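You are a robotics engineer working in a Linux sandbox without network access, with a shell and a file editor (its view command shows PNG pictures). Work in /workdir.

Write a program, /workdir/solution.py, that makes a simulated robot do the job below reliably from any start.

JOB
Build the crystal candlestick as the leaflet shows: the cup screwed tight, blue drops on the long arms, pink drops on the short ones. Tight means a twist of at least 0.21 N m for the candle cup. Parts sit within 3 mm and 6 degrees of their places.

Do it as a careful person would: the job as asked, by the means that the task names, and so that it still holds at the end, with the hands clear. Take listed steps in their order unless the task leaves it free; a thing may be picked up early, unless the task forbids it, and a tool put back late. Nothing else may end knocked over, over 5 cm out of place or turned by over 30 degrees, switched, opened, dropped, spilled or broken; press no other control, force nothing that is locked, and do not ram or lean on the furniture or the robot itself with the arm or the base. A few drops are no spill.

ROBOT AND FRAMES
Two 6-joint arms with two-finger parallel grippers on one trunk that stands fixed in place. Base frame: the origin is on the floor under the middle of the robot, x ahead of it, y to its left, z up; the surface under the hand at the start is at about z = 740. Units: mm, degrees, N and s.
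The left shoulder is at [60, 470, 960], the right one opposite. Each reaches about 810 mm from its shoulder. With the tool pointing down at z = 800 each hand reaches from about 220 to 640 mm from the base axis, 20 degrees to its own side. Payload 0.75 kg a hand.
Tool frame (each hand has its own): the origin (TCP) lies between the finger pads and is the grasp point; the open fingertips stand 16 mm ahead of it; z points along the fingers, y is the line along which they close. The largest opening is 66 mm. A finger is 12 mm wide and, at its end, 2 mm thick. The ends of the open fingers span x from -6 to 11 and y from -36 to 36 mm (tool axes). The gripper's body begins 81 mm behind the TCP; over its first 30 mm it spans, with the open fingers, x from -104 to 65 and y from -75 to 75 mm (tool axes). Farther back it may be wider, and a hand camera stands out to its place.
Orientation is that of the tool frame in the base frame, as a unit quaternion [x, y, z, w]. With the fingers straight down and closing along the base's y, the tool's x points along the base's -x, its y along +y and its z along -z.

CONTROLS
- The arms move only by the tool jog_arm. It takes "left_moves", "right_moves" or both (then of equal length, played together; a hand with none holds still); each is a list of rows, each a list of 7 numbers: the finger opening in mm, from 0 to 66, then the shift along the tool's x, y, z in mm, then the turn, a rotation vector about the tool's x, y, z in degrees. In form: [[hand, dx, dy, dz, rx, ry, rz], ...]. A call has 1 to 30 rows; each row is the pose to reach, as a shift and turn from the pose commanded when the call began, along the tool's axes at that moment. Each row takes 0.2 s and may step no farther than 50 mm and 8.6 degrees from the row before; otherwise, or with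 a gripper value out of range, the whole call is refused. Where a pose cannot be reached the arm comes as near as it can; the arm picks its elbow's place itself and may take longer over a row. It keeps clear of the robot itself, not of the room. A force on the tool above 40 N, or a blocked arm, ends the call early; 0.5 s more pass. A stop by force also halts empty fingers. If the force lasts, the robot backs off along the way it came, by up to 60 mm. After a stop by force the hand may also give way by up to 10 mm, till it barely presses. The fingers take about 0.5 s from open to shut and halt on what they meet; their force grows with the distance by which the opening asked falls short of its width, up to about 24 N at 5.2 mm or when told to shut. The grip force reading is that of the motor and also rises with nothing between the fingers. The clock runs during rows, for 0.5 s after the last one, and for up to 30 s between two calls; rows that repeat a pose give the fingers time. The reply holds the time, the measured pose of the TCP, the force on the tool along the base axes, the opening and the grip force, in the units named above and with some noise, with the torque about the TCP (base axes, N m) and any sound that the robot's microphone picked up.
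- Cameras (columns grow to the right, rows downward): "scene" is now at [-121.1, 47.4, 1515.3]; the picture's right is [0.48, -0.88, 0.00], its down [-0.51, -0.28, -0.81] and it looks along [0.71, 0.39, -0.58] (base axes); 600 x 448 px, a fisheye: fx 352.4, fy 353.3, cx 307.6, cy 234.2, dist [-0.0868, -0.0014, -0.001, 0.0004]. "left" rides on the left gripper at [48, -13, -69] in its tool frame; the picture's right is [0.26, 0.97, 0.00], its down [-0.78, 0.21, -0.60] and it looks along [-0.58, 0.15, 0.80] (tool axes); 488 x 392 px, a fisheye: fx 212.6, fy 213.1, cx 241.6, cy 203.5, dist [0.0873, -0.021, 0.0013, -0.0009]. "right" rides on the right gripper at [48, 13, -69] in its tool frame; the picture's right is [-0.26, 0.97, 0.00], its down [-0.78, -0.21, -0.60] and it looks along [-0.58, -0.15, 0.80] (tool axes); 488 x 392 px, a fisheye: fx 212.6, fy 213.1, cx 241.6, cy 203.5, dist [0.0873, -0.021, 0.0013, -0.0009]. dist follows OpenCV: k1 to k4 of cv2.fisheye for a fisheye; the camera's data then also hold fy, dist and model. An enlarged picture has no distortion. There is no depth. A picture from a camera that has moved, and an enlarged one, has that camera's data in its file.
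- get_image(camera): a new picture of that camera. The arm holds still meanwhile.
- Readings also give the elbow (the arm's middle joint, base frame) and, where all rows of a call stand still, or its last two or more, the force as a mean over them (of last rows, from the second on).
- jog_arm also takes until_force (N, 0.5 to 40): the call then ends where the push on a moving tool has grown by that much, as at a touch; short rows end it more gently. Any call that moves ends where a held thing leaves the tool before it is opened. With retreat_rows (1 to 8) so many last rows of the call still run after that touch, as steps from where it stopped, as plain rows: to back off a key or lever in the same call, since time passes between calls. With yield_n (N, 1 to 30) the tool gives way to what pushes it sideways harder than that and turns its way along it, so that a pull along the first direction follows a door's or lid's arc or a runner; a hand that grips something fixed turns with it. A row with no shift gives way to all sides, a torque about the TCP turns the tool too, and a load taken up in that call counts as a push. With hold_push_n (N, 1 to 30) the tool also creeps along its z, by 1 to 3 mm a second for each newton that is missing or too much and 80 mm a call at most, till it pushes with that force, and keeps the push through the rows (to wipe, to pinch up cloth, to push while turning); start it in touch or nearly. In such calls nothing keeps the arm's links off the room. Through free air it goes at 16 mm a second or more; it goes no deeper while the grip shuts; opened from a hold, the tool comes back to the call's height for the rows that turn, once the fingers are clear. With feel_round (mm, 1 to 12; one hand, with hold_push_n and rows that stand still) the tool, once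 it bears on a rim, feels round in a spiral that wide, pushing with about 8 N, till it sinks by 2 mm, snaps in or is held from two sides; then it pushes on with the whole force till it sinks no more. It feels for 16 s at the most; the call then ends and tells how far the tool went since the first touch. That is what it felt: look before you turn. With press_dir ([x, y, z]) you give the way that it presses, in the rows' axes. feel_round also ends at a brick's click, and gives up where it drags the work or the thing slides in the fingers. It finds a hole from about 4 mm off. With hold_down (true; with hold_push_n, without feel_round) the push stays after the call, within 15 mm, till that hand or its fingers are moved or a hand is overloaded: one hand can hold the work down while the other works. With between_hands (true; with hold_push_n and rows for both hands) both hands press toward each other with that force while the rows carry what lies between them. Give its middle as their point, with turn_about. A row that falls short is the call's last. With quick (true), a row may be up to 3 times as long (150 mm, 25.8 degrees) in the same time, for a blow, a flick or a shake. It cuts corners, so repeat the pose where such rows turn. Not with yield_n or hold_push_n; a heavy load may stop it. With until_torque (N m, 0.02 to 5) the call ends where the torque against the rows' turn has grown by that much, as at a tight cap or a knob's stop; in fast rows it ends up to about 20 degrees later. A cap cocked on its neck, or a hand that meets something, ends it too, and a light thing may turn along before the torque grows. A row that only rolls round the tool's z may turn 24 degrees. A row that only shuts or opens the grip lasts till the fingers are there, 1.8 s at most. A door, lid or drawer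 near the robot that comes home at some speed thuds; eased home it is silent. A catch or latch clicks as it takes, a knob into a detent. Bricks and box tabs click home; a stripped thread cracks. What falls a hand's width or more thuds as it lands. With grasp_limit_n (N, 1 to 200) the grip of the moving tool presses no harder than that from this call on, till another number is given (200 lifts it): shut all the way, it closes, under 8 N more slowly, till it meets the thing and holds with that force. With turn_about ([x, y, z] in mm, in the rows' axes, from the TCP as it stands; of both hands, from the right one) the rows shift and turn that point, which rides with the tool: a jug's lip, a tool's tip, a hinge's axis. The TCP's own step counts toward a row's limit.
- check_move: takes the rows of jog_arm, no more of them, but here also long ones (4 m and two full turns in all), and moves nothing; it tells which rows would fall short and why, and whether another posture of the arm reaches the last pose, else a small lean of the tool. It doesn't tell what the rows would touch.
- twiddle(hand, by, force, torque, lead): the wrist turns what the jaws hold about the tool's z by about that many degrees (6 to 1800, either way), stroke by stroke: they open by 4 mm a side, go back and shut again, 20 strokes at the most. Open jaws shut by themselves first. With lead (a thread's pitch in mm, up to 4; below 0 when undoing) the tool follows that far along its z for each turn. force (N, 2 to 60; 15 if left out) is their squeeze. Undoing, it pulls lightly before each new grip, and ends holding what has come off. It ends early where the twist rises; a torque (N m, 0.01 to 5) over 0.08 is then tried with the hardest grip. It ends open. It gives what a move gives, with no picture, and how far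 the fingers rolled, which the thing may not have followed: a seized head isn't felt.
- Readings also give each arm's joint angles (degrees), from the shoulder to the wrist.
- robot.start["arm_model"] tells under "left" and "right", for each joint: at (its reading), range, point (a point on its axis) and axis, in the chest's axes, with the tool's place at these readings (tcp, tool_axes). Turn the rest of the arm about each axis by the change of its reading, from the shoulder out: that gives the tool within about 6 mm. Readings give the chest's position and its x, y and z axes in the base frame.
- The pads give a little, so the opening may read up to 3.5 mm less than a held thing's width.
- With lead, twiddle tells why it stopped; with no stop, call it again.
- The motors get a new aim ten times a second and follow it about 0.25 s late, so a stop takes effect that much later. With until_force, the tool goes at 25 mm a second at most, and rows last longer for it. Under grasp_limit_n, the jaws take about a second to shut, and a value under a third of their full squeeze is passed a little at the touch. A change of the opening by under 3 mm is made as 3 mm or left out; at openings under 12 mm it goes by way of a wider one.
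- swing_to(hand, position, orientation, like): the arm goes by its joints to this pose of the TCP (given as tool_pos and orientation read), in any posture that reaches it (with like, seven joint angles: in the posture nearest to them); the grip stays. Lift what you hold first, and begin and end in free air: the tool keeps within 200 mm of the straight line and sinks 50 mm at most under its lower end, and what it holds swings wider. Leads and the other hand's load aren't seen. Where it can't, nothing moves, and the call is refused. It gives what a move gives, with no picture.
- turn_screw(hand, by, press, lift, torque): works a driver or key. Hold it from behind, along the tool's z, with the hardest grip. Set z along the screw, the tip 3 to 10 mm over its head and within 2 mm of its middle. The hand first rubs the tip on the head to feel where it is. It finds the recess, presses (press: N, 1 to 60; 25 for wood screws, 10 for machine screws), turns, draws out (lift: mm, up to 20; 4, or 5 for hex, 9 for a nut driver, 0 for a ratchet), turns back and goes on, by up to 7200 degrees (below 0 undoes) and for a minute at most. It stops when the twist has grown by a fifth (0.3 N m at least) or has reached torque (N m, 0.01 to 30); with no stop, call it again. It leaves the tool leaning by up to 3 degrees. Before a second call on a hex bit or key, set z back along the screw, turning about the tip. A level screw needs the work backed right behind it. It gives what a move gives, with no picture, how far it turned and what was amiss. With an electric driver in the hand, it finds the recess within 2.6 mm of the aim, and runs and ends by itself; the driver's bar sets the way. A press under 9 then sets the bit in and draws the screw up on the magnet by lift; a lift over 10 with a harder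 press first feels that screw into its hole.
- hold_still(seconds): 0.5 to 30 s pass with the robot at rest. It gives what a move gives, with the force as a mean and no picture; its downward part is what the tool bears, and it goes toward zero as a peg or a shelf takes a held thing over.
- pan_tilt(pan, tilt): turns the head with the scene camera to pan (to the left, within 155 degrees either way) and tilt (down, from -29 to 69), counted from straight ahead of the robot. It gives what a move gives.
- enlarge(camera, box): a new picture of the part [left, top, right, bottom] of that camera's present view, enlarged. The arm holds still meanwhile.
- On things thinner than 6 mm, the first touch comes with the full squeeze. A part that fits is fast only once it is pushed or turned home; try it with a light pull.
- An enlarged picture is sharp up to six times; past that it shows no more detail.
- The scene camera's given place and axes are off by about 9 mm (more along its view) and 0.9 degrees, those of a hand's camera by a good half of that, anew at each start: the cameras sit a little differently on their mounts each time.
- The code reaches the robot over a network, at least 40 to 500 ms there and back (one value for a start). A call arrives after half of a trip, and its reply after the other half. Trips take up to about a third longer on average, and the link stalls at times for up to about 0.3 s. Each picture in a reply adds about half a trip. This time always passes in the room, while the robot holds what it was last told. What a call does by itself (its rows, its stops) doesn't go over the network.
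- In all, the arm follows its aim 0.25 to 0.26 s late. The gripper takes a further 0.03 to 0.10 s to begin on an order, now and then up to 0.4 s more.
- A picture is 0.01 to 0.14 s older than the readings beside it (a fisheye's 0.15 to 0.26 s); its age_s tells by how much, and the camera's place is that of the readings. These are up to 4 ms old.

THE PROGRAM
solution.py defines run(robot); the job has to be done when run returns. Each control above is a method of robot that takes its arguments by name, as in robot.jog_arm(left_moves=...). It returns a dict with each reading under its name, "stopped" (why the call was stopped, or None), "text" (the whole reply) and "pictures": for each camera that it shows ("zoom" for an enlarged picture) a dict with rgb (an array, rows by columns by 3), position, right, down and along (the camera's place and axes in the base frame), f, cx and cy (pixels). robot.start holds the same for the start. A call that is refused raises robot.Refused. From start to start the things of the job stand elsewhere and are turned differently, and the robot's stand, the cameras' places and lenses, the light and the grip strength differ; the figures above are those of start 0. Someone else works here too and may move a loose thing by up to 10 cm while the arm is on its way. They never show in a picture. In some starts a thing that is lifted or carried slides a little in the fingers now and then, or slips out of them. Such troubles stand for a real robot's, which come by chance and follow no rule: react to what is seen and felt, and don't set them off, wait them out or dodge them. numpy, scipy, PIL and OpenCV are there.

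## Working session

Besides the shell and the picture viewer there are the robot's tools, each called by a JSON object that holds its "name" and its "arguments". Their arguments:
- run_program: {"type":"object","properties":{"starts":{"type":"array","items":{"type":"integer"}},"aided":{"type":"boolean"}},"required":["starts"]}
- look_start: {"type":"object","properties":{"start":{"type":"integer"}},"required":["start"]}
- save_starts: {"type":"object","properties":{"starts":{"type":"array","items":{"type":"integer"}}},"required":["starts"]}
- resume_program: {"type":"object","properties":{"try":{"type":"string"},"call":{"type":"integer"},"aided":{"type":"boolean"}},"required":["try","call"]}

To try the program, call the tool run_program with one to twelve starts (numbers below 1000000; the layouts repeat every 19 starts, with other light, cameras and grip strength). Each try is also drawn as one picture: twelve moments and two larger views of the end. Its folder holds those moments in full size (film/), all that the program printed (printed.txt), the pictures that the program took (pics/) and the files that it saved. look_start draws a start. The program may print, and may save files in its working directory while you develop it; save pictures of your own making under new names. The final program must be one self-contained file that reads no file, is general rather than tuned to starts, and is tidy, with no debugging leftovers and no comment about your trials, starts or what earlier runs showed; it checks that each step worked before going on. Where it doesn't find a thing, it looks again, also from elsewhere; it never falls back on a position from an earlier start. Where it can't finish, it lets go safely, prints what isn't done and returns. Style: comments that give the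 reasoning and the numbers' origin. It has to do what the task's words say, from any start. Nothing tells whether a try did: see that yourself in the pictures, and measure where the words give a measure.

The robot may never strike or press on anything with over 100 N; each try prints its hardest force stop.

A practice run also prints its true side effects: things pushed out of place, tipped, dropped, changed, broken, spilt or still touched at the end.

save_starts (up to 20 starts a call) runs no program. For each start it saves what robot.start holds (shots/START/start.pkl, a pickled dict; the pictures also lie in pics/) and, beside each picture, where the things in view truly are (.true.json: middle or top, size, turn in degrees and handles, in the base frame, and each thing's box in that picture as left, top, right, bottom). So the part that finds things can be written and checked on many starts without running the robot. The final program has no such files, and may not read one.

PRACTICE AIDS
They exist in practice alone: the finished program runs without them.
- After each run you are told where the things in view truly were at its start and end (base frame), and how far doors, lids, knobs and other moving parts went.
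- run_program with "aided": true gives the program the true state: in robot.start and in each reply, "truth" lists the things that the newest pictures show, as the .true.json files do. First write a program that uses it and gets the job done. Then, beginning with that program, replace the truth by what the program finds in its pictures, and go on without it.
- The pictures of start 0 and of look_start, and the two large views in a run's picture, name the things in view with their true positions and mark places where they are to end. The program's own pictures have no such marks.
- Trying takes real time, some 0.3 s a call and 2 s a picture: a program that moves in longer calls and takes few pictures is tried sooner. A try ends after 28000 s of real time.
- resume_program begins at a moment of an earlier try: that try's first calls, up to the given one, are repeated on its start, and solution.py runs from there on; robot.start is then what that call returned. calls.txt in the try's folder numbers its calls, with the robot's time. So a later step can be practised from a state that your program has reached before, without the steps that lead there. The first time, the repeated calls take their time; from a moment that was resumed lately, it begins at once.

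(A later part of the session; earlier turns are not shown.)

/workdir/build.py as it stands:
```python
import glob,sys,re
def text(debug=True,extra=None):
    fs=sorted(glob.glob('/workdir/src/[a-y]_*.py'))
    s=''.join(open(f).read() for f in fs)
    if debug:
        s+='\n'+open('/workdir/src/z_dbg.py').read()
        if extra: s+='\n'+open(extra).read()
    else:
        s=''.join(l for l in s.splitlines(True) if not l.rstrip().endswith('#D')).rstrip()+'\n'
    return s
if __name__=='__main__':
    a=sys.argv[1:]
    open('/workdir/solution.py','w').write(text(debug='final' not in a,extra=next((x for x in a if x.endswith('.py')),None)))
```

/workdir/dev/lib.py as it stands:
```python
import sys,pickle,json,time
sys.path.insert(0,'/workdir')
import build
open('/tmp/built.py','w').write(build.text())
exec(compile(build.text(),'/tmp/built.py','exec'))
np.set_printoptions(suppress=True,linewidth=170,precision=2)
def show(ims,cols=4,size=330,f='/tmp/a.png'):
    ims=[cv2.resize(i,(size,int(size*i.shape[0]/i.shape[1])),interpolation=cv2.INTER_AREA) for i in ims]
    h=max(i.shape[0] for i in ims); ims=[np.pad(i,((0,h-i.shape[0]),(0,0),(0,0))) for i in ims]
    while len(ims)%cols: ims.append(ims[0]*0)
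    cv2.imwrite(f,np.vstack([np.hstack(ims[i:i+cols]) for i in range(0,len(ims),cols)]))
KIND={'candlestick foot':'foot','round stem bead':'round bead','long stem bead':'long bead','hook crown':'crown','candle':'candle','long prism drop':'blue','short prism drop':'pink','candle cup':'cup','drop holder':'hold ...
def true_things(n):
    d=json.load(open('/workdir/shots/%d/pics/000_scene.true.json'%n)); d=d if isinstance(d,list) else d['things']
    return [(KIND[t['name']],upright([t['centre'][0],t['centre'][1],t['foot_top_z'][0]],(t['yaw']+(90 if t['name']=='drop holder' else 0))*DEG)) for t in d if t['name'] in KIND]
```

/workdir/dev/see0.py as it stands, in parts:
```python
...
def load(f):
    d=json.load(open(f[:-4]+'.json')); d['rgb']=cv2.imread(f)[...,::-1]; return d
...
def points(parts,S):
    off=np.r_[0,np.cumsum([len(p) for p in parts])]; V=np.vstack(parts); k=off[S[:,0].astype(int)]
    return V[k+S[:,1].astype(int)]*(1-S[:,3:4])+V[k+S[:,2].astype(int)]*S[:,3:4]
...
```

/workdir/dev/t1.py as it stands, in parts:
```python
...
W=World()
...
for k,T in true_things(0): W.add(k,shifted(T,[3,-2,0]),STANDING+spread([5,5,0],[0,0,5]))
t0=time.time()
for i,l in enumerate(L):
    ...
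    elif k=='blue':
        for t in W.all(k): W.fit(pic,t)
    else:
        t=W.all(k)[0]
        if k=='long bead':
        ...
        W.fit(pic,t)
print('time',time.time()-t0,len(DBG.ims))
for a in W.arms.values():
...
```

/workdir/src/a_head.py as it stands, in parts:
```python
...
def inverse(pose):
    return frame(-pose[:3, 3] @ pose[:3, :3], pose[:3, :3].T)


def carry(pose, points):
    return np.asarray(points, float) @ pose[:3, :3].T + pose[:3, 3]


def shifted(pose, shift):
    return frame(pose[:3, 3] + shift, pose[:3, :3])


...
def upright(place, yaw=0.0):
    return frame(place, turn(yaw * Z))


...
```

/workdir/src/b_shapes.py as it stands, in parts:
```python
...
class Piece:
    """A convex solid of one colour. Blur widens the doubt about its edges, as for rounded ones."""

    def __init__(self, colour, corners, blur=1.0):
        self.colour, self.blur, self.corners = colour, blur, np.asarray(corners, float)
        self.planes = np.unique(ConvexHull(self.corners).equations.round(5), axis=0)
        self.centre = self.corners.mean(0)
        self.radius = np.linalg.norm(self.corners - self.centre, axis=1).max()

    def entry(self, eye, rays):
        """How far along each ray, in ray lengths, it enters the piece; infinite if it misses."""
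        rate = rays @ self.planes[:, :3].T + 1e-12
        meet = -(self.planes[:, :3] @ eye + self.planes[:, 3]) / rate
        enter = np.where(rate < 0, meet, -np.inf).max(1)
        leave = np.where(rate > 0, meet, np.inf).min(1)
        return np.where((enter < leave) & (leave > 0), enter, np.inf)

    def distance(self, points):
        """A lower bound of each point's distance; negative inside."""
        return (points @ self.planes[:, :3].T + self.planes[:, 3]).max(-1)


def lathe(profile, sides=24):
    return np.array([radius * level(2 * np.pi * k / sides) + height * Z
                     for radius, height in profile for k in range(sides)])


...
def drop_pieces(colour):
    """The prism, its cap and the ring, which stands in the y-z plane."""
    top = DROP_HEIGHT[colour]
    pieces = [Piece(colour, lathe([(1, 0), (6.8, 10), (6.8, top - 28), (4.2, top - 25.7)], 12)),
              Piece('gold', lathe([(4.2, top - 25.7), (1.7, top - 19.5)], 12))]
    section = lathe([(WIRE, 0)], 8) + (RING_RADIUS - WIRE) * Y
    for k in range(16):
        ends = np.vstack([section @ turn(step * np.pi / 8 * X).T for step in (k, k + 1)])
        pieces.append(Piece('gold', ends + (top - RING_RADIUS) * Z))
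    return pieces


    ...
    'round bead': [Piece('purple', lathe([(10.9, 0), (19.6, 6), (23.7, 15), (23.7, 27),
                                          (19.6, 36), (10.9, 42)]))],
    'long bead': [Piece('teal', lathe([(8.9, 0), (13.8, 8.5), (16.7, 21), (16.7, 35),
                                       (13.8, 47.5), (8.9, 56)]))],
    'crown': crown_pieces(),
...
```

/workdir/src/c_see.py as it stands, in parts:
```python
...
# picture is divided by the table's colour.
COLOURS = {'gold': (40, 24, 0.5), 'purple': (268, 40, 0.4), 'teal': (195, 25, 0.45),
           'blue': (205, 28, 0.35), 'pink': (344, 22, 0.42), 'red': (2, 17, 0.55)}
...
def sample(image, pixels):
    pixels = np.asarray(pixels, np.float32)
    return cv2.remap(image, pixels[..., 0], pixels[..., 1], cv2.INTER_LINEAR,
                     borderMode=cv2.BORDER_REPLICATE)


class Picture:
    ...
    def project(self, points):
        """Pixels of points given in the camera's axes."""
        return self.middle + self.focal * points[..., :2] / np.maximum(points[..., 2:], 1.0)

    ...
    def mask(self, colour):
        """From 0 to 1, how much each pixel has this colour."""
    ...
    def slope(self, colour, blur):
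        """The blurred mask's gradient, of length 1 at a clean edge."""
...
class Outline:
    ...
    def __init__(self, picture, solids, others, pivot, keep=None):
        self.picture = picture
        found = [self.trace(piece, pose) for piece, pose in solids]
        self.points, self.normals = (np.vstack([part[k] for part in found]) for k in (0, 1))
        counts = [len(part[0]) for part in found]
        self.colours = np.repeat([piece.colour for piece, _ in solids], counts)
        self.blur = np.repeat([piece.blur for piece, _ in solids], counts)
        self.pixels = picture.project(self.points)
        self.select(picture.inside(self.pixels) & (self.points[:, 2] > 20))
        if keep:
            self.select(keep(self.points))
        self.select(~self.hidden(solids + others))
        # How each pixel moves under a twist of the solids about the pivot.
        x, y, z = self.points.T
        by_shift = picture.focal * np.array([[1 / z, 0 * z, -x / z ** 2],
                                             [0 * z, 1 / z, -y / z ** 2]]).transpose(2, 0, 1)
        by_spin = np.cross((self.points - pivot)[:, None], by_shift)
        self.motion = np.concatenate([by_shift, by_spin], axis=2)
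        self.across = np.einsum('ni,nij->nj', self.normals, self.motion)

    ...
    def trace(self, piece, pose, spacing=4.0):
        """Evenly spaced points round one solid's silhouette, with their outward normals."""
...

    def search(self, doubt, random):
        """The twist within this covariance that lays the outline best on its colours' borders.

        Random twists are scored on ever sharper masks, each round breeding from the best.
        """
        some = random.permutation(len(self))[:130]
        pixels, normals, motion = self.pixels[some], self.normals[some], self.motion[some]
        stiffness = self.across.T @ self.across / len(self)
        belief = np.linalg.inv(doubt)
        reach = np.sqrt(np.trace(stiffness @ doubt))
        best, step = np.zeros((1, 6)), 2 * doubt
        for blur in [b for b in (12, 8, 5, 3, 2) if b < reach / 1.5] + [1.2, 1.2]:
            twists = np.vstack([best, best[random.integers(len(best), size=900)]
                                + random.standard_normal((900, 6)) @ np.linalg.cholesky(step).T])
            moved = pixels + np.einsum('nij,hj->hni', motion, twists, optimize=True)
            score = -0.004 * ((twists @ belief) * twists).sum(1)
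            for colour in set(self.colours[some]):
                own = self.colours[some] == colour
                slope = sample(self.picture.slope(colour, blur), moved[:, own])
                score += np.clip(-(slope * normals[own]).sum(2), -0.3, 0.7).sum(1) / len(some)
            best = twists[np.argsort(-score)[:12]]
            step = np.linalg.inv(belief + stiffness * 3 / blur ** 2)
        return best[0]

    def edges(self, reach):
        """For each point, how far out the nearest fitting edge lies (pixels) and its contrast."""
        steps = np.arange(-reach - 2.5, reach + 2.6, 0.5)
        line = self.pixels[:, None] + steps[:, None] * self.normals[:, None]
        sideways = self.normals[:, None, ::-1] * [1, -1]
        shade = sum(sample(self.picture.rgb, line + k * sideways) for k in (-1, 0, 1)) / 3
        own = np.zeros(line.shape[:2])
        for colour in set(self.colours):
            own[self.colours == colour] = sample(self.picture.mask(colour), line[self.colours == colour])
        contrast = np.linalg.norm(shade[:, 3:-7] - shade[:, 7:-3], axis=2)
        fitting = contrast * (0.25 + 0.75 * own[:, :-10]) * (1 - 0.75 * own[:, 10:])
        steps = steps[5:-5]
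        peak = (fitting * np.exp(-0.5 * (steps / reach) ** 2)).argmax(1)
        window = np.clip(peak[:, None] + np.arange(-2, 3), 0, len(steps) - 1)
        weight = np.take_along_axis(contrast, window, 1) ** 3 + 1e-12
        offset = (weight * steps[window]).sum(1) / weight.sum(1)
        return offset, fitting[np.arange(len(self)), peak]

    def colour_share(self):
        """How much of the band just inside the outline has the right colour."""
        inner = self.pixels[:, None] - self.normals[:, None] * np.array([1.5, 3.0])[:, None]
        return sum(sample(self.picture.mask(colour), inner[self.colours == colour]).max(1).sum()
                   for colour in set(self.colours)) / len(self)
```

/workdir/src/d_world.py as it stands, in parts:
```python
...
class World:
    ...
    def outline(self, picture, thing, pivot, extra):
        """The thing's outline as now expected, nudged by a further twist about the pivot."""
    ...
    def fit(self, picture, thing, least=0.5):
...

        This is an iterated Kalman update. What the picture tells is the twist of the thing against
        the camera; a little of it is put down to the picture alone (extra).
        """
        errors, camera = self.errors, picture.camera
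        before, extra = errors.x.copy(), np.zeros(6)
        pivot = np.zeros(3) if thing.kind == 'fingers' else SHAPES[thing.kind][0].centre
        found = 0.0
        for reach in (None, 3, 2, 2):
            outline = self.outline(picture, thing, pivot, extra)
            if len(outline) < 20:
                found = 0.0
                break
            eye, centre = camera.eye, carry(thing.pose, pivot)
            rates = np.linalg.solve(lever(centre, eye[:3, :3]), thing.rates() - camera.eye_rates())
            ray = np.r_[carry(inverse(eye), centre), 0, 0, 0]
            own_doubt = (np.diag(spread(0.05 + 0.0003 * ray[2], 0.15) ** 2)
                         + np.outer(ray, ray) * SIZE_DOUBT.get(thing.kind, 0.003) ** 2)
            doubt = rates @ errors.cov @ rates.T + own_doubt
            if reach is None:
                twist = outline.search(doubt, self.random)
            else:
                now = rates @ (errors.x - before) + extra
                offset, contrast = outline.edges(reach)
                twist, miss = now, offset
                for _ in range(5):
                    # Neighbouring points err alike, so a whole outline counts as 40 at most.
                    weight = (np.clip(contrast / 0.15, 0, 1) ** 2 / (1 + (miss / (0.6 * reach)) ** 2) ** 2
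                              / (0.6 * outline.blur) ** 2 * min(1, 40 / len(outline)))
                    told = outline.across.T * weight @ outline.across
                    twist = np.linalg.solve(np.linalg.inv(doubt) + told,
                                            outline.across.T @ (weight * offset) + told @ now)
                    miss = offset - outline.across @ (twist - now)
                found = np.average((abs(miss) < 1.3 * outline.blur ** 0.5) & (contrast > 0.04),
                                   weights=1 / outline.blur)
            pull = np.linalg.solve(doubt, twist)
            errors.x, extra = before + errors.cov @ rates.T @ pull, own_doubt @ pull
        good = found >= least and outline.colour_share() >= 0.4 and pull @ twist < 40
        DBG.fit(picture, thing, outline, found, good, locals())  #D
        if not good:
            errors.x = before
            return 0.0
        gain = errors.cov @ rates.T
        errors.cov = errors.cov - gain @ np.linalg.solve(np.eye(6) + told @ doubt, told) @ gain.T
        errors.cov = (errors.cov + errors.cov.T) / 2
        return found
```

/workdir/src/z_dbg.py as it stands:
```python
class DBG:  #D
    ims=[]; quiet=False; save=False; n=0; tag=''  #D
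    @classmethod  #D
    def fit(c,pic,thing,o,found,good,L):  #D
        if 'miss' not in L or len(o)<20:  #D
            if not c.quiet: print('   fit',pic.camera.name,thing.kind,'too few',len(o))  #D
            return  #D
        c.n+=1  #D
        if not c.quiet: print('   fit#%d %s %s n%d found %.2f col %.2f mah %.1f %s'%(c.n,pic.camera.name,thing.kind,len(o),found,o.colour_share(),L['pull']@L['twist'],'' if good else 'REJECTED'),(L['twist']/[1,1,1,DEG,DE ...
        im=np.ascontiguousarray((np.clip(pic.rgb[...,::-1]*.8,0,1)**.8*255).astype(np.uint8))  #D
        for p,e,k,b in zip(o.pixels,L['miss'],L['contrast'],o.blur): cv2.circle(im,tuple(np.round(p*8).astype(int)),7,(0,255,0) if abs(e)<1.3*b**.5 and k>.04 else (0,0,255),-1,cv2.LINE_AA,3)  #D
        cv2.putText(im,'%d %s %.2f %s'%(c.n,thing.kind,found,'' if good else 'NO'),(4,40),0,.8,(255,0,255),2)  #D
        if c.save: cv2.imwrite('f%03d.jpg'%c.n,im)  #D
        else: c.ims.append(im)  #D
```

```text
[1.15 1.   0.8 ] [53.62 24.6  61.03  0.14 95.33 53.41] [53.6, 24.6, 0.0, 61.0, 0.2, 95.4, 53.4]
[1.13 1.   0.8 ] [50.54  8.42 84.47  0.08 87.92 50.3 ] [50.5, 8.4, 0.0, 84.5, 0.1, 88.0, 50.2]
   fit#1 left fingers n93 found 0.96 col 1.00 mah 1.2  [ 3.   2.4  0.3 -0.1 -0.   0. ]
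   fit#2 left fingers n86 found 0.99 col 1.00 mah 0.1  [-0.   0.  -0.1 -0.1 -0.  -0. ]
   fit#3 left fingers n81 found 1.00 col 1.00 mah 0.1  [-0.  0. -0. -0.  0. -0.]
   fit#4 left fingers n92 found 0.98 col 1.00 mah 0.3  [ 0.  -0.   0.2 -0.  -0.   0. ]
   fit#5 left crown n500 found 0.98 col 0.94 mah 3.2  [-4.3 -2.5 -2.7  0.3 -1.2 -3.5]
   fit#6 left crown n527 found 0.84 col 0.78 mah 1.7  [-1.9 -3.1 -1.1  0.1 -0.6 -0.1]
   fit#7 left crown n522 found 0.89 col 0.87 mah 0.2  [-0.  -0.   0.2 -0.1 -0.1 -0.1]
   fit#8 left crown n460 found 0.98 col 0.92 mah 1.3  [ 0.   2.3  0.4 -0.1 -0.1 -0.3]
   fit#9 left crown n477 found 0.99 col 0.93 mah 0.2  [ 0.1 -0.2  0.1  0.1 -0.  -0.1]
   fit#10 left crown n507 found 0.99 col 0.93 mah 0.4  [-0.7 -0.6 -0.3  0.1 -0.  -0. ]
   fit#11 left crown n490 found 0.98 col 0.90 mah 0.5  [ 0.7  0.1 -0.4  0.   0.  -0. ]
   fit#12 left crown n496 found 0.97 col 0.91 mah 0.1  [ 0.1  0.4 -0.1 -0.  -0.  -0. ]
   fit#13 left crown n522 found 0.92 col 0.89 mah 0.5  [ 0.1  0.6  0.  -0.1 -0.   0.1]
   fit#14 left crown n507 found 0.98 col 0.92 mah 0.2  [ 0.2 -0.2 -0.3  0.   0.  -0.1]
   fit#15 left crown n523 found 0.98 col 0.91 mah 0.4  [-0.3 -0.4 -0.1  0.1  0.  -0. ]
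   fit#16 left crown n533 found 0.95 col 0.90 mah 0.3  [-0.3  0.4 -0.1 -0.  -0.  -0. ]
   fit#17 left crown n452 found 0.94 col 0.91 mah 0.2  [ 0.1 -0.3  0.1  0.1 -0.  -0.1]
   fit#18 left crown n475 found 0.97 col 0.93 mah 0.1  [ 0.1  0.2 -0.  -0.   0.  -0. ]
   fit#19 left crown n533 found 1.00 col 0.91 mah 0.2  [-0.2 -0.1 -0.1  0.   0.  -0. ]
   fit#20 left crown n503 found 1.00 col 0.92 mah 0.4  [-0.2  0.5  0.1 -0.1 -0.  -0. ]
   fit#21 left crown n481 found 0.99 col 0.93 mah 0.1  [-0.2  0.1 -0.  -0.  -0.1 -0.1]
   fit#22 left crown n549 found 0.92 col 0.85 mah 0.1  [-0.3 -0.  -0.2 -0.  -0.1 -0. ]
   fit#23 left crown n497 found 0.99 col 0.93 mah 0.9  [ 0.6  0.5 -0.5 -0.1  0.1 -0.1]
   fit#24 left crown n531 found 0.93 col 0.89 mah 0.3  [ 0.   0.5  0.  -0.1  0.  -0. ]
   fit#25 left crown n495 found 0.98 col 0.94 mah 0.5  [-0.5 -0.2 -0.3  0.  -0.   0. ]
   fit#26 left crown n505 found 0.98 col 0.91 mah 0.1  [-0.1  0.2  0.1 -0.  -0.  -0. ]
   fit#27 left crown n481 found 0.96 col 0.92 mah 0.1  [-0.2  0.1  0.1 -0.  -0.  -0.1]
   fit#28 left crown n546 found 0.83 col 0.68 mah 1.1  [-0.6 -0.5  0.   0.  -0.1  0.1]
   fit#29 left crown n483 found 0.93 col 0.88 mah 0.3  [-0.3 -0.2 -0.1  0.  -0.1 -0. ]
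   fit#30 left crown n555 found 0.99 col 0.93 mah 2.8  [-0.2  1.7  0.4 -0.1  0.   0. ]
   fit#31 left crown n527 found 0.95 col 0.71 mah 2.3  [-1.2 -0.4 -0.2 -0.  -0.2  0. ]
   fit#32 left crown n504 found 0.88 col 0.46 mah 3.7  [-1.8  0.3  0.1 -0.1 -0.2 -0. ]
   fit#33 left crown n521 found 0.90 col 0.78 mah 0.6  [-0.5  0.1 -0.1 -0.1 -0.1  0.1]
   fit#34 left crown n519 found 0.97 col 0.73 mah 1.4  [-1.   0.5 -0.  -0.1 -0.1 -0. ]
   fit#35 left crown n531 found 0.98 col 0.92 mah 0.3  [-0.2  0.4  0.1 -0.   0.  -0.1]
   fit#36 left crown n537 found 0.91 col 0.88 mah 0.2  [-0.2  0.3  0.  -0.1  0.   0. ]
   fit#37 left crown n524 found 0.88 col 0.77 mah 1.1  [-0.8 -0.2 -0.1  0.  -0.1  0.1]
   fit#38 left crown n511 found 0.94 col 0.85 mah 1.0  [-0.7  0.2 -0.1 -0.  -0.1  0. ]
   fit#39 left crown n481 found 0.99 col 0.94 mah 0.5  [-0.1  0.4  0.2 -0.  -0.1 -0.1]
   fit#40 left crown n522 found 0.91 col 0.88 mah 0.1  [-0.2  0.   0.2 -0.  -0.   0. ]
   fit#41 left round bead n206 found 0.63 col 0.76 mah 1.4  [ 0.4  2.6  2.  -0.2  1.1 -0.5]
   fit#42 left round bead n204 found 0.47 col 0.87 mah 11.3 REJECTED [ 2.4 -0.2  4.2 -0.1  2.4 -1.6]
   fit#43 left round bead n213 found 0.42 col 0.52 mah 6.7 REJECTED [-1.9 -2.5 -5.6 -0.2  0.   0. ]
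   fit#44 left foot n252 found 0.94 col 0.95 mah 1.4  [-1.1 -1.4 -3.8 -0.   0.5 -0.7]
   fit#45 left foot n187 found 0.92 col 0.99 mah 1.7  [ 0.1  0.4 -1.7 -0.  -0.1 -0.1]
   fit#46 left foot n246 found 0.96 col 0.87 mah 0.3  [-0.2  0.6 -0.4 -0.  -0.1  0.1]
   fit#47 left foot n294 found 0.91 col 0.97 mah 1.3  [ 0.2  0.1 -1.5 -0.  -0.   0. ]
   fit#48 right fingers n81 found 0.98 col 1.00 mah 12.6  [ 7.1  0.6 10.3 -0.1  0.1 -0.1]
   fit#49 right fingers n75 found 1.00 col 1.00 mah 0.2  [ 0.1  0.   0.1 -0.  -0.1 -0.1]
   fit#50 right fingers n70 found 1.00 col 0.99 mah 0.5  [ 0.1  0.   0.2 -0.  -0.1 -0.1]
   fit#51 right fingers n81 found 0.99 col 1.00 mah 0.3  [ 0.  -0.   0.2  0.  -0.   0.1]
   fit#52 right blue n204 found 0.85 col 0.96 mah 3.2  [-11.3  -5.    0.6   0.9  -4.    5.2]
   fit#53 right blue n134 found 0.81 col 0.97 mah 1.0  [-5.5 -0.6  1.1  0.1 -2.4  1.7]
   fit#54 right blue n103 found 0.84 col 0.99 mah 0.6  [-3.4 -0.2  2.5 -0.1 -1.2  0.8]
   fit#55 right blue n48 found 0.88 col 0.84 mah 4.7  [ -2.7  -5.4 -17.1  -0.1  -1.3   1. ]
   fit#56 right blue n108 found 0.88 col 0.95 mah 0.1  [ 0.  -0.1  0.7 -0.1 -0.2  0.1]
   fit#57 right blue n77 found 0.92 col 0.98 mah 0.3  [ 0.   0.1  2.4 -0.   0.1 -0.1]
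   fit#58 right blue n53 found 0.85 col 0.93 mah 0.6  [ 0.   0.4  4.  -0.   0.2 -0.1]
   fit#59 right blue n69 found 0.88 col 0.88 mah 1.2  [-0.1  0.6  1.4 -0.1 -0.1  0.1]
   fit#60 right blue n214 found 0.87 col 0.95 mah 11.4  [ 5.4  1.2 -2.8  0.5  1.5  1. ]
   fit#61 right blue n198 found 0.85 col 0.94 mah 2.5  [-0.5 -0.1  0.1 -0.  -0.4  0.1]
   fit#62 right blue n68 found 0.69 col 0.88 mah 1.8  [-0.  -0.7 -4.3 -0.1 -0.4  0.2]
   fit#63 right blue n21 found 1.00 col 1.00 mah 5.8  [-1.1  0.6  1.6  0.1 -1.   0.8]
   fit#64 right blue n120 found 0.88 col 0.94 mah 0.7  [ 0.1 -0.1  1.7 -0.   0.1  0.1]
   fit#65 right blue n106 found 0.90 col 0.95 mah 0.3  [-0.   0.2  1.6 -0.   0.  -0.1]
   fit#66 right blue n76 found 0.88 col 0.90 mah 0.6  [-0.   0.3  1.3 -0.   0.  -0.2]
   fit#67 right blue n81 found 0.90 col 0.79 mah 4.7  [ 0.1  0.3 -2.7 -0.1  0.3 -0.5]
   fit#68 right blue n218 found 0.75 col 0.90 mah 1.7  [ 0.1  0.5  0.6 -0.1 -0.1 -0.4]
   fit#69 right blue n200 found 0.73 col 0.87 mah 1.8  [ 0.  -0.3  2.4  0.1  0.2 -0. ]
   fit#70 right blue n38 found 0.95 col 1.00 mah 22.4  [ 0.1  0.   3.9 -0.1 -0.2  1.2]
   fit right blue too few 0
   fit#71 right blue n113 found 0.79 col 0.96 mah 0.8  [-0.  -0.  -0.7 -0.1 -0.2 -0.1]
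   fit#72 right blue n109 found 0.81 col 0.96 mah 0.2  [-0.  -0.  -0.1  0.   0.   0. ]
   fit#73 right blue n90 found 0.92 col 0.92 mah 3.2  [-0.3 -0.1  0.4 -0.   0.3  0.1]
   fit right blue too few 0
   fit#74 right blue n215 found 0.73 col 0.85 mah 1.5  [-0.3 -0.   1.6  0.1  0.2  0.1]
   fit#75 right blue n190 found 0.77 col 0.87 mah 1.7  [ 0.4  0.3  2.3 -0.   0.3  0.1]
   fit#76 right blue n36 found 0.94 col 0.54 mah 8.5  [ -2.2  -3.3 -15.2  -0.   -0.   -0.2]
   fit right blue too few 0
   fit#77 right blue n108 found 0.82 col 0.90 mah 1.1  [ 0.2 -0.2  3.  -0.   0.1  0.1]
   fit#78 right blue n99 found 0.91 col 0.95 mah 0.8  [ 0.4  0.4  3.5 -0.1  0.1  0. ]
   fit#79 right blue n70 found 0.94 col 0.90 mah 0.7  [ 0.4  0.8  2.8 -0.  -0.  -0.1]
   fit#80 right blue n76 found 0.84 col 0.85 mah 2.3  [ 0.3  0.6  0.2 -0.1  0.1 -0.3]
   fit#81 right long bead n121 found 0.62 col 0.48 mah 4.2  [-3.  -6.6  7.1  0.1 -0.7  0.8]
   fit#82 right long bead n172 found 0.49 col 0.63 mah 3.8 REJECTED [-0.3  0.4  9.6 -0.3 -1.6  0.8]
   fit#83 right long bead n170 found 0.58 col 0.68 mah 5.0  [-0.1  2.4  6.5 -0.4 -0.2  0.1]
   fit#84 right long bead n164 found 0.73 col 0.38 mah 1.1 REJECTED [-0.2  0.5  1.9  0.2 -0.2  0.3]
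   fit#85 right long bead n176 found 0.66 col 0.54 mah 2.2  [-1.4  0.2  3.6 -0.1 -0.9  0.2]
time 5.506069660186768 85
left [ 0.39  0.31  0.5  -2.49  1.75  0.84] [ 0.   -0.02 -0.07 -0.31 -0.2  -0.  ] [ 4.27 -4.19  1.61  0.41 -0.27 -0.17] [ 0.86 -3.53  0.75 -0.05  0.43 -0.04]
right [ 0.66  0.16  0.73 -3.63 -1.19 -2.52] [ 0.    0.   -0.07  0.33 -0.3   0.  ] [0.92 3.16 5.53 0.04 0.52 0.34] [ 8.07 -5.34 -8.22 -0.12  0.18  0.03]
foot [ 0.26 -0.45  0.01 -0.02  0.03  0.72]
round bead [ 5.52 -2.52  0.    0.03 -0.    1.22]
long bead [ 2.48 -1.55  0.   -0.04 -0.02 -1.66]
crown [-1.05  1.16 -0.02  0.13  0.    0.83]
candle [ 3. -2.  0.  0.  0.  0.]
blue [ 3.81 -1.17  0.01  0.04 -0.13 -1.01]
blue [ 3.82 -2.79 -0.02  0.   -0.15 -1.14]
blue [ 2.87 -3.34  0.04  0.11  0.18 -1.73]
blue [ 1.1  -4.31 -0.04 -0.08 -0.07 -2.2 ]
pink [ 3. -2.  0.  0.  0.  0.]
pink [ 3. -2.  0.  0.  0.  0.]
pink [ 3. -2.  0.  0.  0.  0.]
pink [ 3. -2.  0.  0.  0.  0.]
cup [ 3. -2.  0.  0.  0.  0.]
holder [ 3. -2.  0.  0.  0.  0.]
holder [ 3. -2.  0.  0.  0.  0.]
```

```bash
cd /workdir && python3 - <<'E'
exec(open('/workdir/dev/lib.py').read())
I=pickle.load(open('/tmp/ims.pkl','rb'))
show([I[k-1] for k in (41,42,43,44,81,82,83,84,45,60,68,48)],4,380)
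E
```

```text
(no output)
```

View /tmp/a.png

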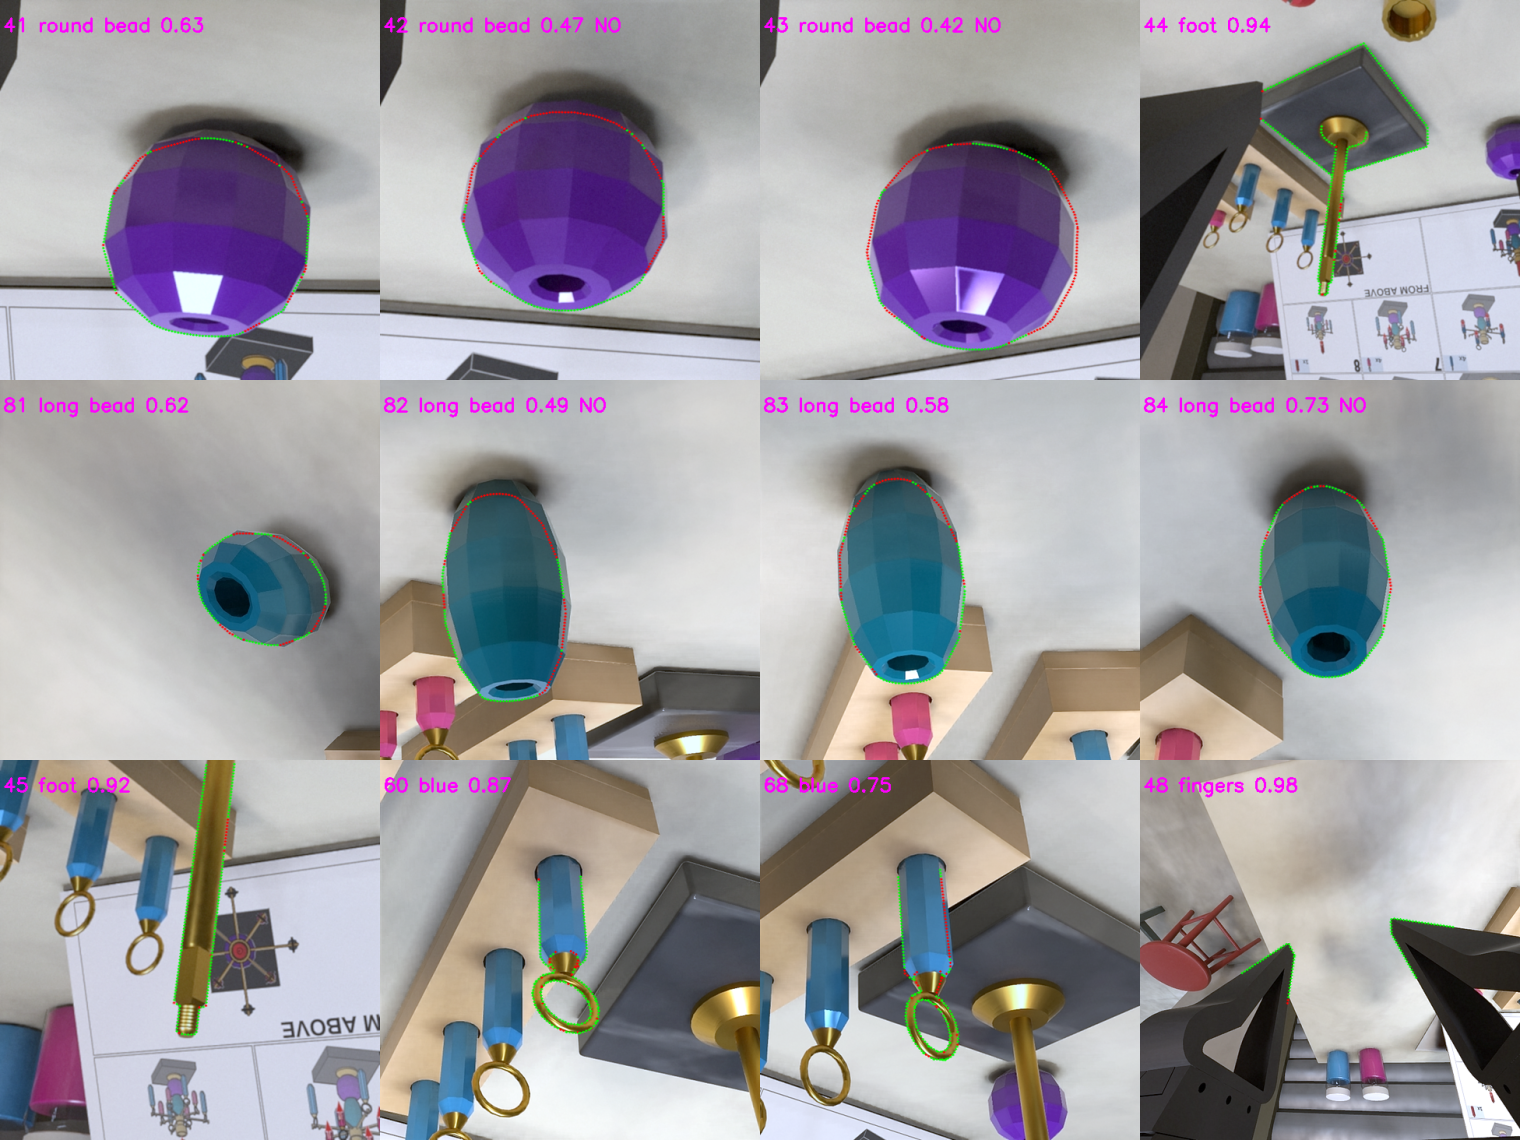

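```bash
cd /workdir && python3 - <<'E'
import re
def sub(f,a,b):
    s=open(f).read(); assert s.count(a)==1,(f,a,s.count(a)); open(f,'w').write(s.replace(a,b))
f='src/b_shapes.py'
sub(f,'''Blur widens the doubt about its edges, as for rounded ones."""

    def __init__(self, colour, corners, blur=1.0):
        self.colour, self.blur, self.corners = colour, blur,''','''Its true edges may lie `rough` off, as rounded ones do."""

    def __init__(self, colour, corners, rough=0.05):
        self.colour, self.rough, self.corners = colour, rough,''')
sub(f,'blur=4','rough=0.8'); sub(f,'blur=3','rough=0.6')
sub(f,'(19.6, 36), (10.9, 42)]))]','(19.6, 36), (10.9, 42)]), rough=0.3)]')
sub(f,'(13.8, 47.5), (8.9, 56)]))]','(13.8, 47.5), (8.9, 56)]), rough=0.3)]')
sub(f,'(4.2, top - 25.7)], 12)),','(4.2, top - 25.7)], 12),\n                    rough=0.25),')
f='src/c_see.py'
sub(f,"'purple': (268, 40, 0.4), 'teal': (195, 25, 0.45)","'purple': (280, 36, 0.28), 'teal': (190, 24, 0.28)")
sub(f,"""        self.blur = np.repeat([piece.blur for piece, _ in solids], counts)
""","""        rough = np.repeat([piece.rough for piece, _ in solids], counts)
        self.blur = np.hypot(0.6, rough * picture.focal / self.points[:, 2])    # pixels
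""")
s=open(f).read()
i=s.index('    def search(self'); j=s.index('    def colour_share')
s=s[:i]+'''    def search(self, doubt, random):
        """The twist within this covariance that lays the outline best on its colours' borders.

        Random twists are scored on ever sharper masks, each round breeding from the best.
        """
        some = random.permutation(len(self))[:130]
        pixels, normals, colours = self.pixels[some], self.normals[some], self.colours[some]

        def score(twists, blur):
            moved = pixels + np.einsum('nij,hj->hni', self.motion[some], twists, optimize=True)
            slopes = [(sample(self.picture.slope(colour, blur), moved[:, colours == colour])
                       * normals[colours == colour]).sum(2) for colour in sorted(set(colours))]
            return np.clip(-np.hstack(slopes), -0.3, 0.7).mean(1)

        reach = np.sqrt(np.trace(self.across.T @ self.across @ doubt) / len(self))
        blurs = [blur for blur in (12, 8, 5, 3, 2) if blur < reach / 1.5] + [1.2]
        return self.breed(np.zeros(6), 2 * doubt, doubt, blurs, score, random)

    def settle(self, now, doubt, random, reach=7):
        """The like on edges of any colour, since facets seen at a grazing angle lose theirs."""
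        steps, _, fitting = self.profiles(reach)
        fitting = np.sqrt(np.clip(fitting, 0, 0.4)).astype(np.float32)
        rows = np.arange(len(self))

        def score(twists, blur):
            soft = cv2.GaussianBlur(fitting, (13, 1), 2 * blur)
            columns = np.rint(((twists - now) @ self.across.T - steps[0]) * 2).astype(int)
            return 2 * soft[rows, np.clip(columns, 0, len(steps) - 1)].mean(1)

        first = np.linalg.inv(np.linalg.inv(doubt) + self.across.T @ self.across / len(self))
        return self.breed(now, first, doubt, (1.5, 1.0, 0.7), score, random)

    def breed(self, start, step, doubt, blurs, score, random):
        best, belief = start[None], np.linalg.inv(doubt)
        for blur in blurs:
            twists = np.vstack([best, best[random.integers(len(best), size=900)]
                                + random.standard_normal((900, 6)) @ np.linalg.cholesky(step).T])
            merit = score(twists, blur) - 0.004 * ((twists @ belief) * twists).sum(1)
            best = twists[np.argsort(-merit)[:12]]
            step = np.linalg.inv(belief + self.across.T @ self.across / len(self) * 3 / blur ** 2)
        return best[0]

    def profiles(self, reach):
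        """Along each point's normal: the contrast, and the part of it that suits the outline."""
        steps = np.arange(-reach - 2.5, reach + 2.6, 0.5)
        line = self.pixels[:, None] + steps[:, None] * self.normals[:, None]
        sideways = self.normals[:, None, ::-1] * [1, -1]
        shade = sum(sample(self.picture.rgb, line + k * sideways) for k in (-1, 0, 1)) / 3
        own = np.zeros(line.shape[:2])
        for colour in set(self.colours):
            chosen = self.colours == colour
            own[chosen] = sample(self.picture.mask(colour), line[chosen])
        contrast = np.linalg.norm(shade[:, 3:-7] - shade[:, 7:-3], axis=2)
        return steps[5:-5], contrast, contrast * (0.4 + 0.6 * own[:, :-10]) * (1 - 0.75 * own[:, 10:])

    def edges(self, reach):
        """For each point, how far out the nearest fitting edge lies (pixels) and its strength."""
        steps, contrast, fitting = self.profiles(reach)
        peak = (fitting * np.exp(-0.5 * (steps / reach) ** 2)).argmax(1)
        window = np.clip(peak[:, None] + np.arange(-2, 3), 0, len(steps) - 1)
        weight = np.take_along_axis(contrast, window, 1) ** 3 + 1e-12
        return (weight * steps[window]).sum(1) / weight.sum(1), fitting[np.arange(len(self)), peak]

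'''+s[j:]
s=s.replace("np.array([1.5, 3.0])[:, None]","np.array([1.5, 3.0, 8.0])[:, None]")
open(f,'w').write(s)
f='src/d_world.py'
sub(f,"for reach in (None, 3, 2, 2):","for stage in ('search', 'settle', 3, 2.5):")
s=open(f).read()
i=s.index("            if reach is None:"); j=s.index("            pull = np.linalg.solve(doubt, twist)")
s=s[:i]+'''            now = rates @ (errors.x - before) + extra
            if stage == 'search':
                twist = outline.search(doubt, self.random)
            elif stage == 'settle':
                twist = outline.settle(now, doubt, self.random)
            else:
                offset, contrast = outline.edges(stage)
                miss = offset
                for _ in range(5):
                    # Neighbouring points err alike, so a whole outline counts as 40 at most.
                    weight = (np.clip(contrast / 0.15, 0, 1) ** 2 * min(1, 40 / len(outline))
                              / (outline.blur * (1 + (miss / 2.5 / outline.blur) ** 2)) ** 2)
                    told = outline.across.T * weight @ outline.across
                    twist = np.linalg.solve(np.linalg.inv(doubt) + told,
                                            outline.across.T @ (weight * offset) + told @ now)
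                    miss = offset - outline.across @ (twist - now)
                found = np.average((abs(miss) < 2 * outline.blur) & (contrast > 0.04),
                                   weights=1 / outline.blur)
'''+s[j:]
open(f,'w').write(s)
sub('src/z_dbg.py','abs(e)<1.3*b**.5','abs(e)<2*b')
E
cat > sub.py <<'E'
def sub(f,a,b):
    f='/workdir/src/'+f if '/' not in f else f
    s=open(f).read(); assert s.count(a)==1,(f,a,s.count(a)); open(f,'w').write(s.replace(a,b))
def cut(f,a,b,new):
    f='/workdir/src/'+f if '/' not in f else f
    s=open(f).read(); assert s.count(a)==1,(f,a,s.count(a)); i=s.index(a); j=s.index(b,i+1) if b else len(s); open(f,'w').write(s[:i]+new+s[j:])
E
python3 dev/t1.py | grep -E "bead|foot|time|^left|^right|^blue|^crown" && python3 - <<'E'
exec(open('/workdir/dev/lib.py').read())
I=pickle.load(open('/tmp/ims.pkl','rb'))
show([I[k-1] for k in (41,42,43,-4,-3,-2,-1,0)],4,300)
E
```

```text
   fit#41 left round bead n207 found 0.83 col 0.97 mah 1.5  [ 0.6  2.6  1.9 -0.4  2.1 -1. ]
   fit#42 left round bead n208 found 0.75 col 0.98 mah 5.8  [ 2.6 -0.8  0.8 -0.1  0.6 -0.5]
   fit#43 left round bead n207 found 0.77 col 0.95 mah 8.4  [-2.7  0.1  2.2  0.  -1.4  0.8]
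   fit#44 left foot n252 found 0.92 col 0.98 mah 0.9  [-0.7 -1.5 -2.8  0.   0.4 -0.6]
   fit#45 left foot n187 found 0.90 col 1.00 mah 0.7  [ 0.1  0.2 -0.9  0.  -0.1 -0.1]
   fit#46 left foot n245 found 0.93 col 0.97 mah 0.8  [ 0.2  0.5  1.1 -0.   0.1  0.1]
   fit#47 left foot n296 found 0.91 col 0.98 mah 1.4  [-0.  -0.1 -1.2  0.  -0.1 -0. ]
   fit#81 right long bead n122 found 0.91 col 0.97 mah 2.7  [-2.  -5.1  5.7  0.1 -1.   1.4]
   fit#82 right long bead n180 found 0.85 col 0.89 mah 3.1  [ 0.1 -1.1  1.1  0.5  1.8 -0.1]
   fit#83 right long bead n176 found 0.93 col 0.82 mah 0.4  [ 0.   0.3  0.9  0.1 -0.1  0. ]
   fit#84 right long bead n165 found 0.97 col 0.94 mah 1.7  [ 0.8  0.4  1.8  0.2 -0.7  1. ]
   fit#85 right long bead n181 found 0.94 col 0.89 mah 1.1  [-0.4  0.7  2.7 -0.1  0.  -0. ]
time 7.575295686721802 85
left [ 0.39  0.24  0.55 -2.48  1.76  0.81] [ 0.   -0.02 -0.08 -0.25 -0.2  -0.  ] [ 5.3  -4.55  2.04  0.45 -0.18 -0.18] [ 0.89 -3.55  0.72 -0.06  0.43 -0.04]
right [ 0.55 -0.05  0.04 -3.39 -0.55 -3.28] [ 0.    0.01 -0.05  0.13 -0.15  0.  ] [-0.95  1.81  0.54 -0.03  0.38  0.28] [ 8.03 -5.49 -8.32 -0.19  0.23 -0.02]
foot [ 1.07 -1.02  0.   -0.03  0.04  0.69]
round bead [ 2.97 -1.26  0.02  0.02 -0.01  1.61]
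long bead [ 2.78 -1.51  0.    0.04  0.12 -1.19]
crown [-0.34  0.82 -0.02  0.15  0.05  0.81]
blue [ 3.95 -1.49 -0.   -0.02 -0.15 -0.43]
blue [ 3.89 -2.73  0.01 -0.05 -0.09 -0.61]
blue [ 3.43 -2.74  0.02  0.15  0.09 -1.73]
blue [ 1.9  -3.33 -0.03 -0.1  -0.08 -2.61]
```

View /tmp/a.png

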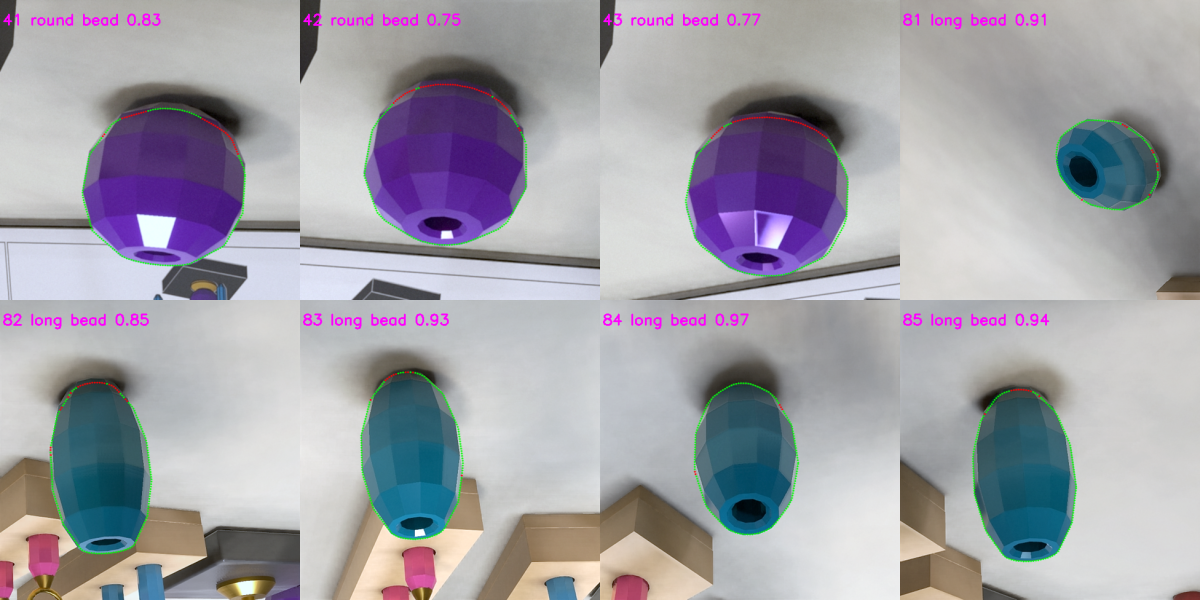

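```bash
cd /workdir && cat > dev/t2.py <<'E'
exec(open('/workdir/dev/lib.py').read())
L=pickle.load(open('/workdir/runs/009_start0/log.pkl','rb'))
ims=[]
for l in [l for l in L if l['tag']=='round'][:3]+[l for l in L if l['tag']=='long'][:1]:
    im=l['pic']['rgb'][...,::-1]; h=im[110:290,110:380] if l['tag']=='round' else im[90:270,60:330]
    ims.append(cv2.resize((np.clip(h/160.,0,1)**.55*255).astype(np.uint8),None,fx=2,fy=2,interpolation=cv2.INTER_CUBIC))
show(ims,2,540)
E
python3 dev/t2.py
```

```text
(no output)
```

View /tmp/a.png

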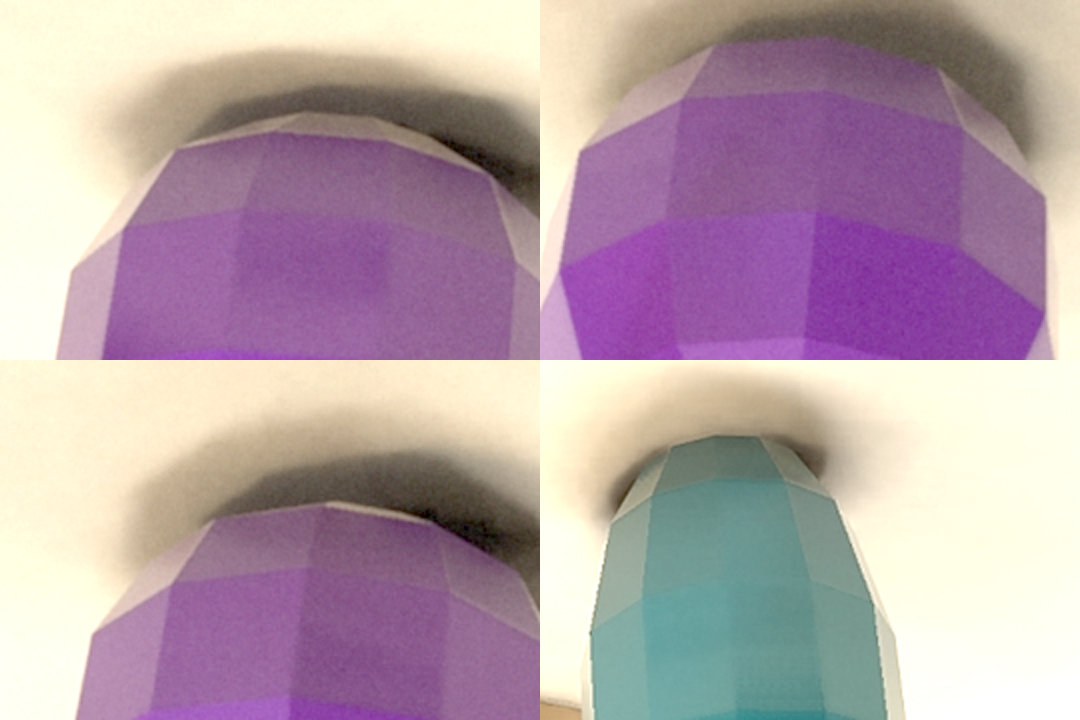

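```bash
cd /workdir && cat > dev/t2.py <<'E'
src=open('/workdir/dev/t1.py').read().replace("t0=time.time()","t0=time.time(); DBG.quiet=True; V=[]").replace("        W.fit(pic,t)\nprint","        W.fit(pic,t)\n        if 'bead' in k: V.append((k,pic,inverse(a.eye)@t.pose,t.yaw))\nprint")
exec(src[:src.index("print('time'")])
rng=np.random.default_rng(0); ims=[]
for kind,n,H,R,p0 in (('round bead',12,42,24,[11,19.8,6,15,24]),('long bead',10,56,17,[9,14,8.5,21,17])):
    vs=[v for v in V if v[0]==kind][-3:]
    def shape(p): return lathe([(p[0],0),(p[1],p[2]),(R,p[3]),(R,H-p[3]),(p[1],H-p[2]),(p[0],H)],n)
    def pts(v,P,x):
        T=shifted(v[2],x[:3])@upright([0,0,0],x[3]*DEG-v[3]); uv=v[1].project(carry(T,P)); h=cv2.convexHull(uv.astype(np.float32))[:,0]
        d=np.roll(h,-1,0)-h; l=np.hypot(*d.T)+1e-9; c=np.r_[0,np.cumsum(l)]; t=np.linspace(0,c[-1],300,endpoint=False)+.01; e=np.searchsorted(c,t)-1
        return h[e]+d[e]*((t-c[e])/l[e])[:,None],d[e,::-1]*[1,-1]/l[e,None]
    def sc(v,P,x,w):
        u,nn=pts(v,P,x); a=sample(v[1].rgb,np.stack([u+nn*w,u-nn*w])); return np.sqrt(np.clip(np.linalg.norm(a[0]-a[1],axis=1),0,.4)).mean()
    res=[]
    for y0 in np.arange(0,360/n,360/n/5):
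        x=np.r_[p0,y0,np.zeros(9)]
        def f(x,w): P=shape(x); return sum(sc(v,P,np.r_[x[6+3*i:9+3*i],x[5]],w) for i,v in enumerate(vs))/3
        sd=np.r_[1,.6,.8,.8,0,3,[.5,.5,3]*3]
        for w,s in ((5,1),(3,.5),(2,.25),(1.3,.12)):
            b=f(x,w)
            for it in range(900):
                y=x+sd*s*rng.standard_normal(15)*(rng.random(15)<.3); c=f(y,w)
                if c>b: x,b=y,c
        res.append((b,x))
    res.sort(key=lambda r:-r[0])
    for b,x in res[:3]: print(kind,round(b,3),x)
    x=res[0][1]
    for i,v in enumerate(vs):
        im=np.ascontiguousarray((np.clip(v[1].rgb[...,::-1]*.8,0,1)**.6*255).astype(np.uint8))
        for p in pts(v,shape(x),np.r_[x[6+3*i:9+3*i],x[5]])[0][::2]: cv2.circle(im,tuple(np.round(p*8).astype(int)),7,(0,255,0),-1,cv2.LINE_AA,3)
        ims.append(im[90:460,60:430])
show(ims,3,370)
E
python3 dev/t2.py | tail -6
```

```text
round bead 0.531 [12.84 19.85  5.54 15.46 24.   -4.68  0.39 -1.02 -2.87 -0.03 -0.9   2.04 -0.28 -0.56  2.87]
round bead 0.531 [12.75 19.81  5.48 15.62 24.   25.51  0.4  -1.04 -2.82 -0.01 -0.9   1.77 -0.3  -0.57  2.73]
round bead 0.531 [12.88 19.84  5.49 15.51 24.   25.46  0.34 -0.98 -2.71 -0.03 -0.9   2.06 -0.32 -0.52  3.09]
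long bead 0.529 [ 9.57 13.85  8.1  22.45 17.   11.83 -0.07 -0.17  0.86  0.37 -0.05  3.41 -0.   -0.16  1.82]
long bead 0.526 [ 9.51 14.15  9.27 22.87 17.   11.11 -0.07 -0.02  0.28  0.33 -0.07  2.79 -0.05 -0.27  1.7 ]
long bead 0.525 [ 9.75 13.53  7.02 22.81 17.   41.08 -0.25 -0.24  2.09  0.4  -0.06  4.82  0.1  -0.45  2.53]
```

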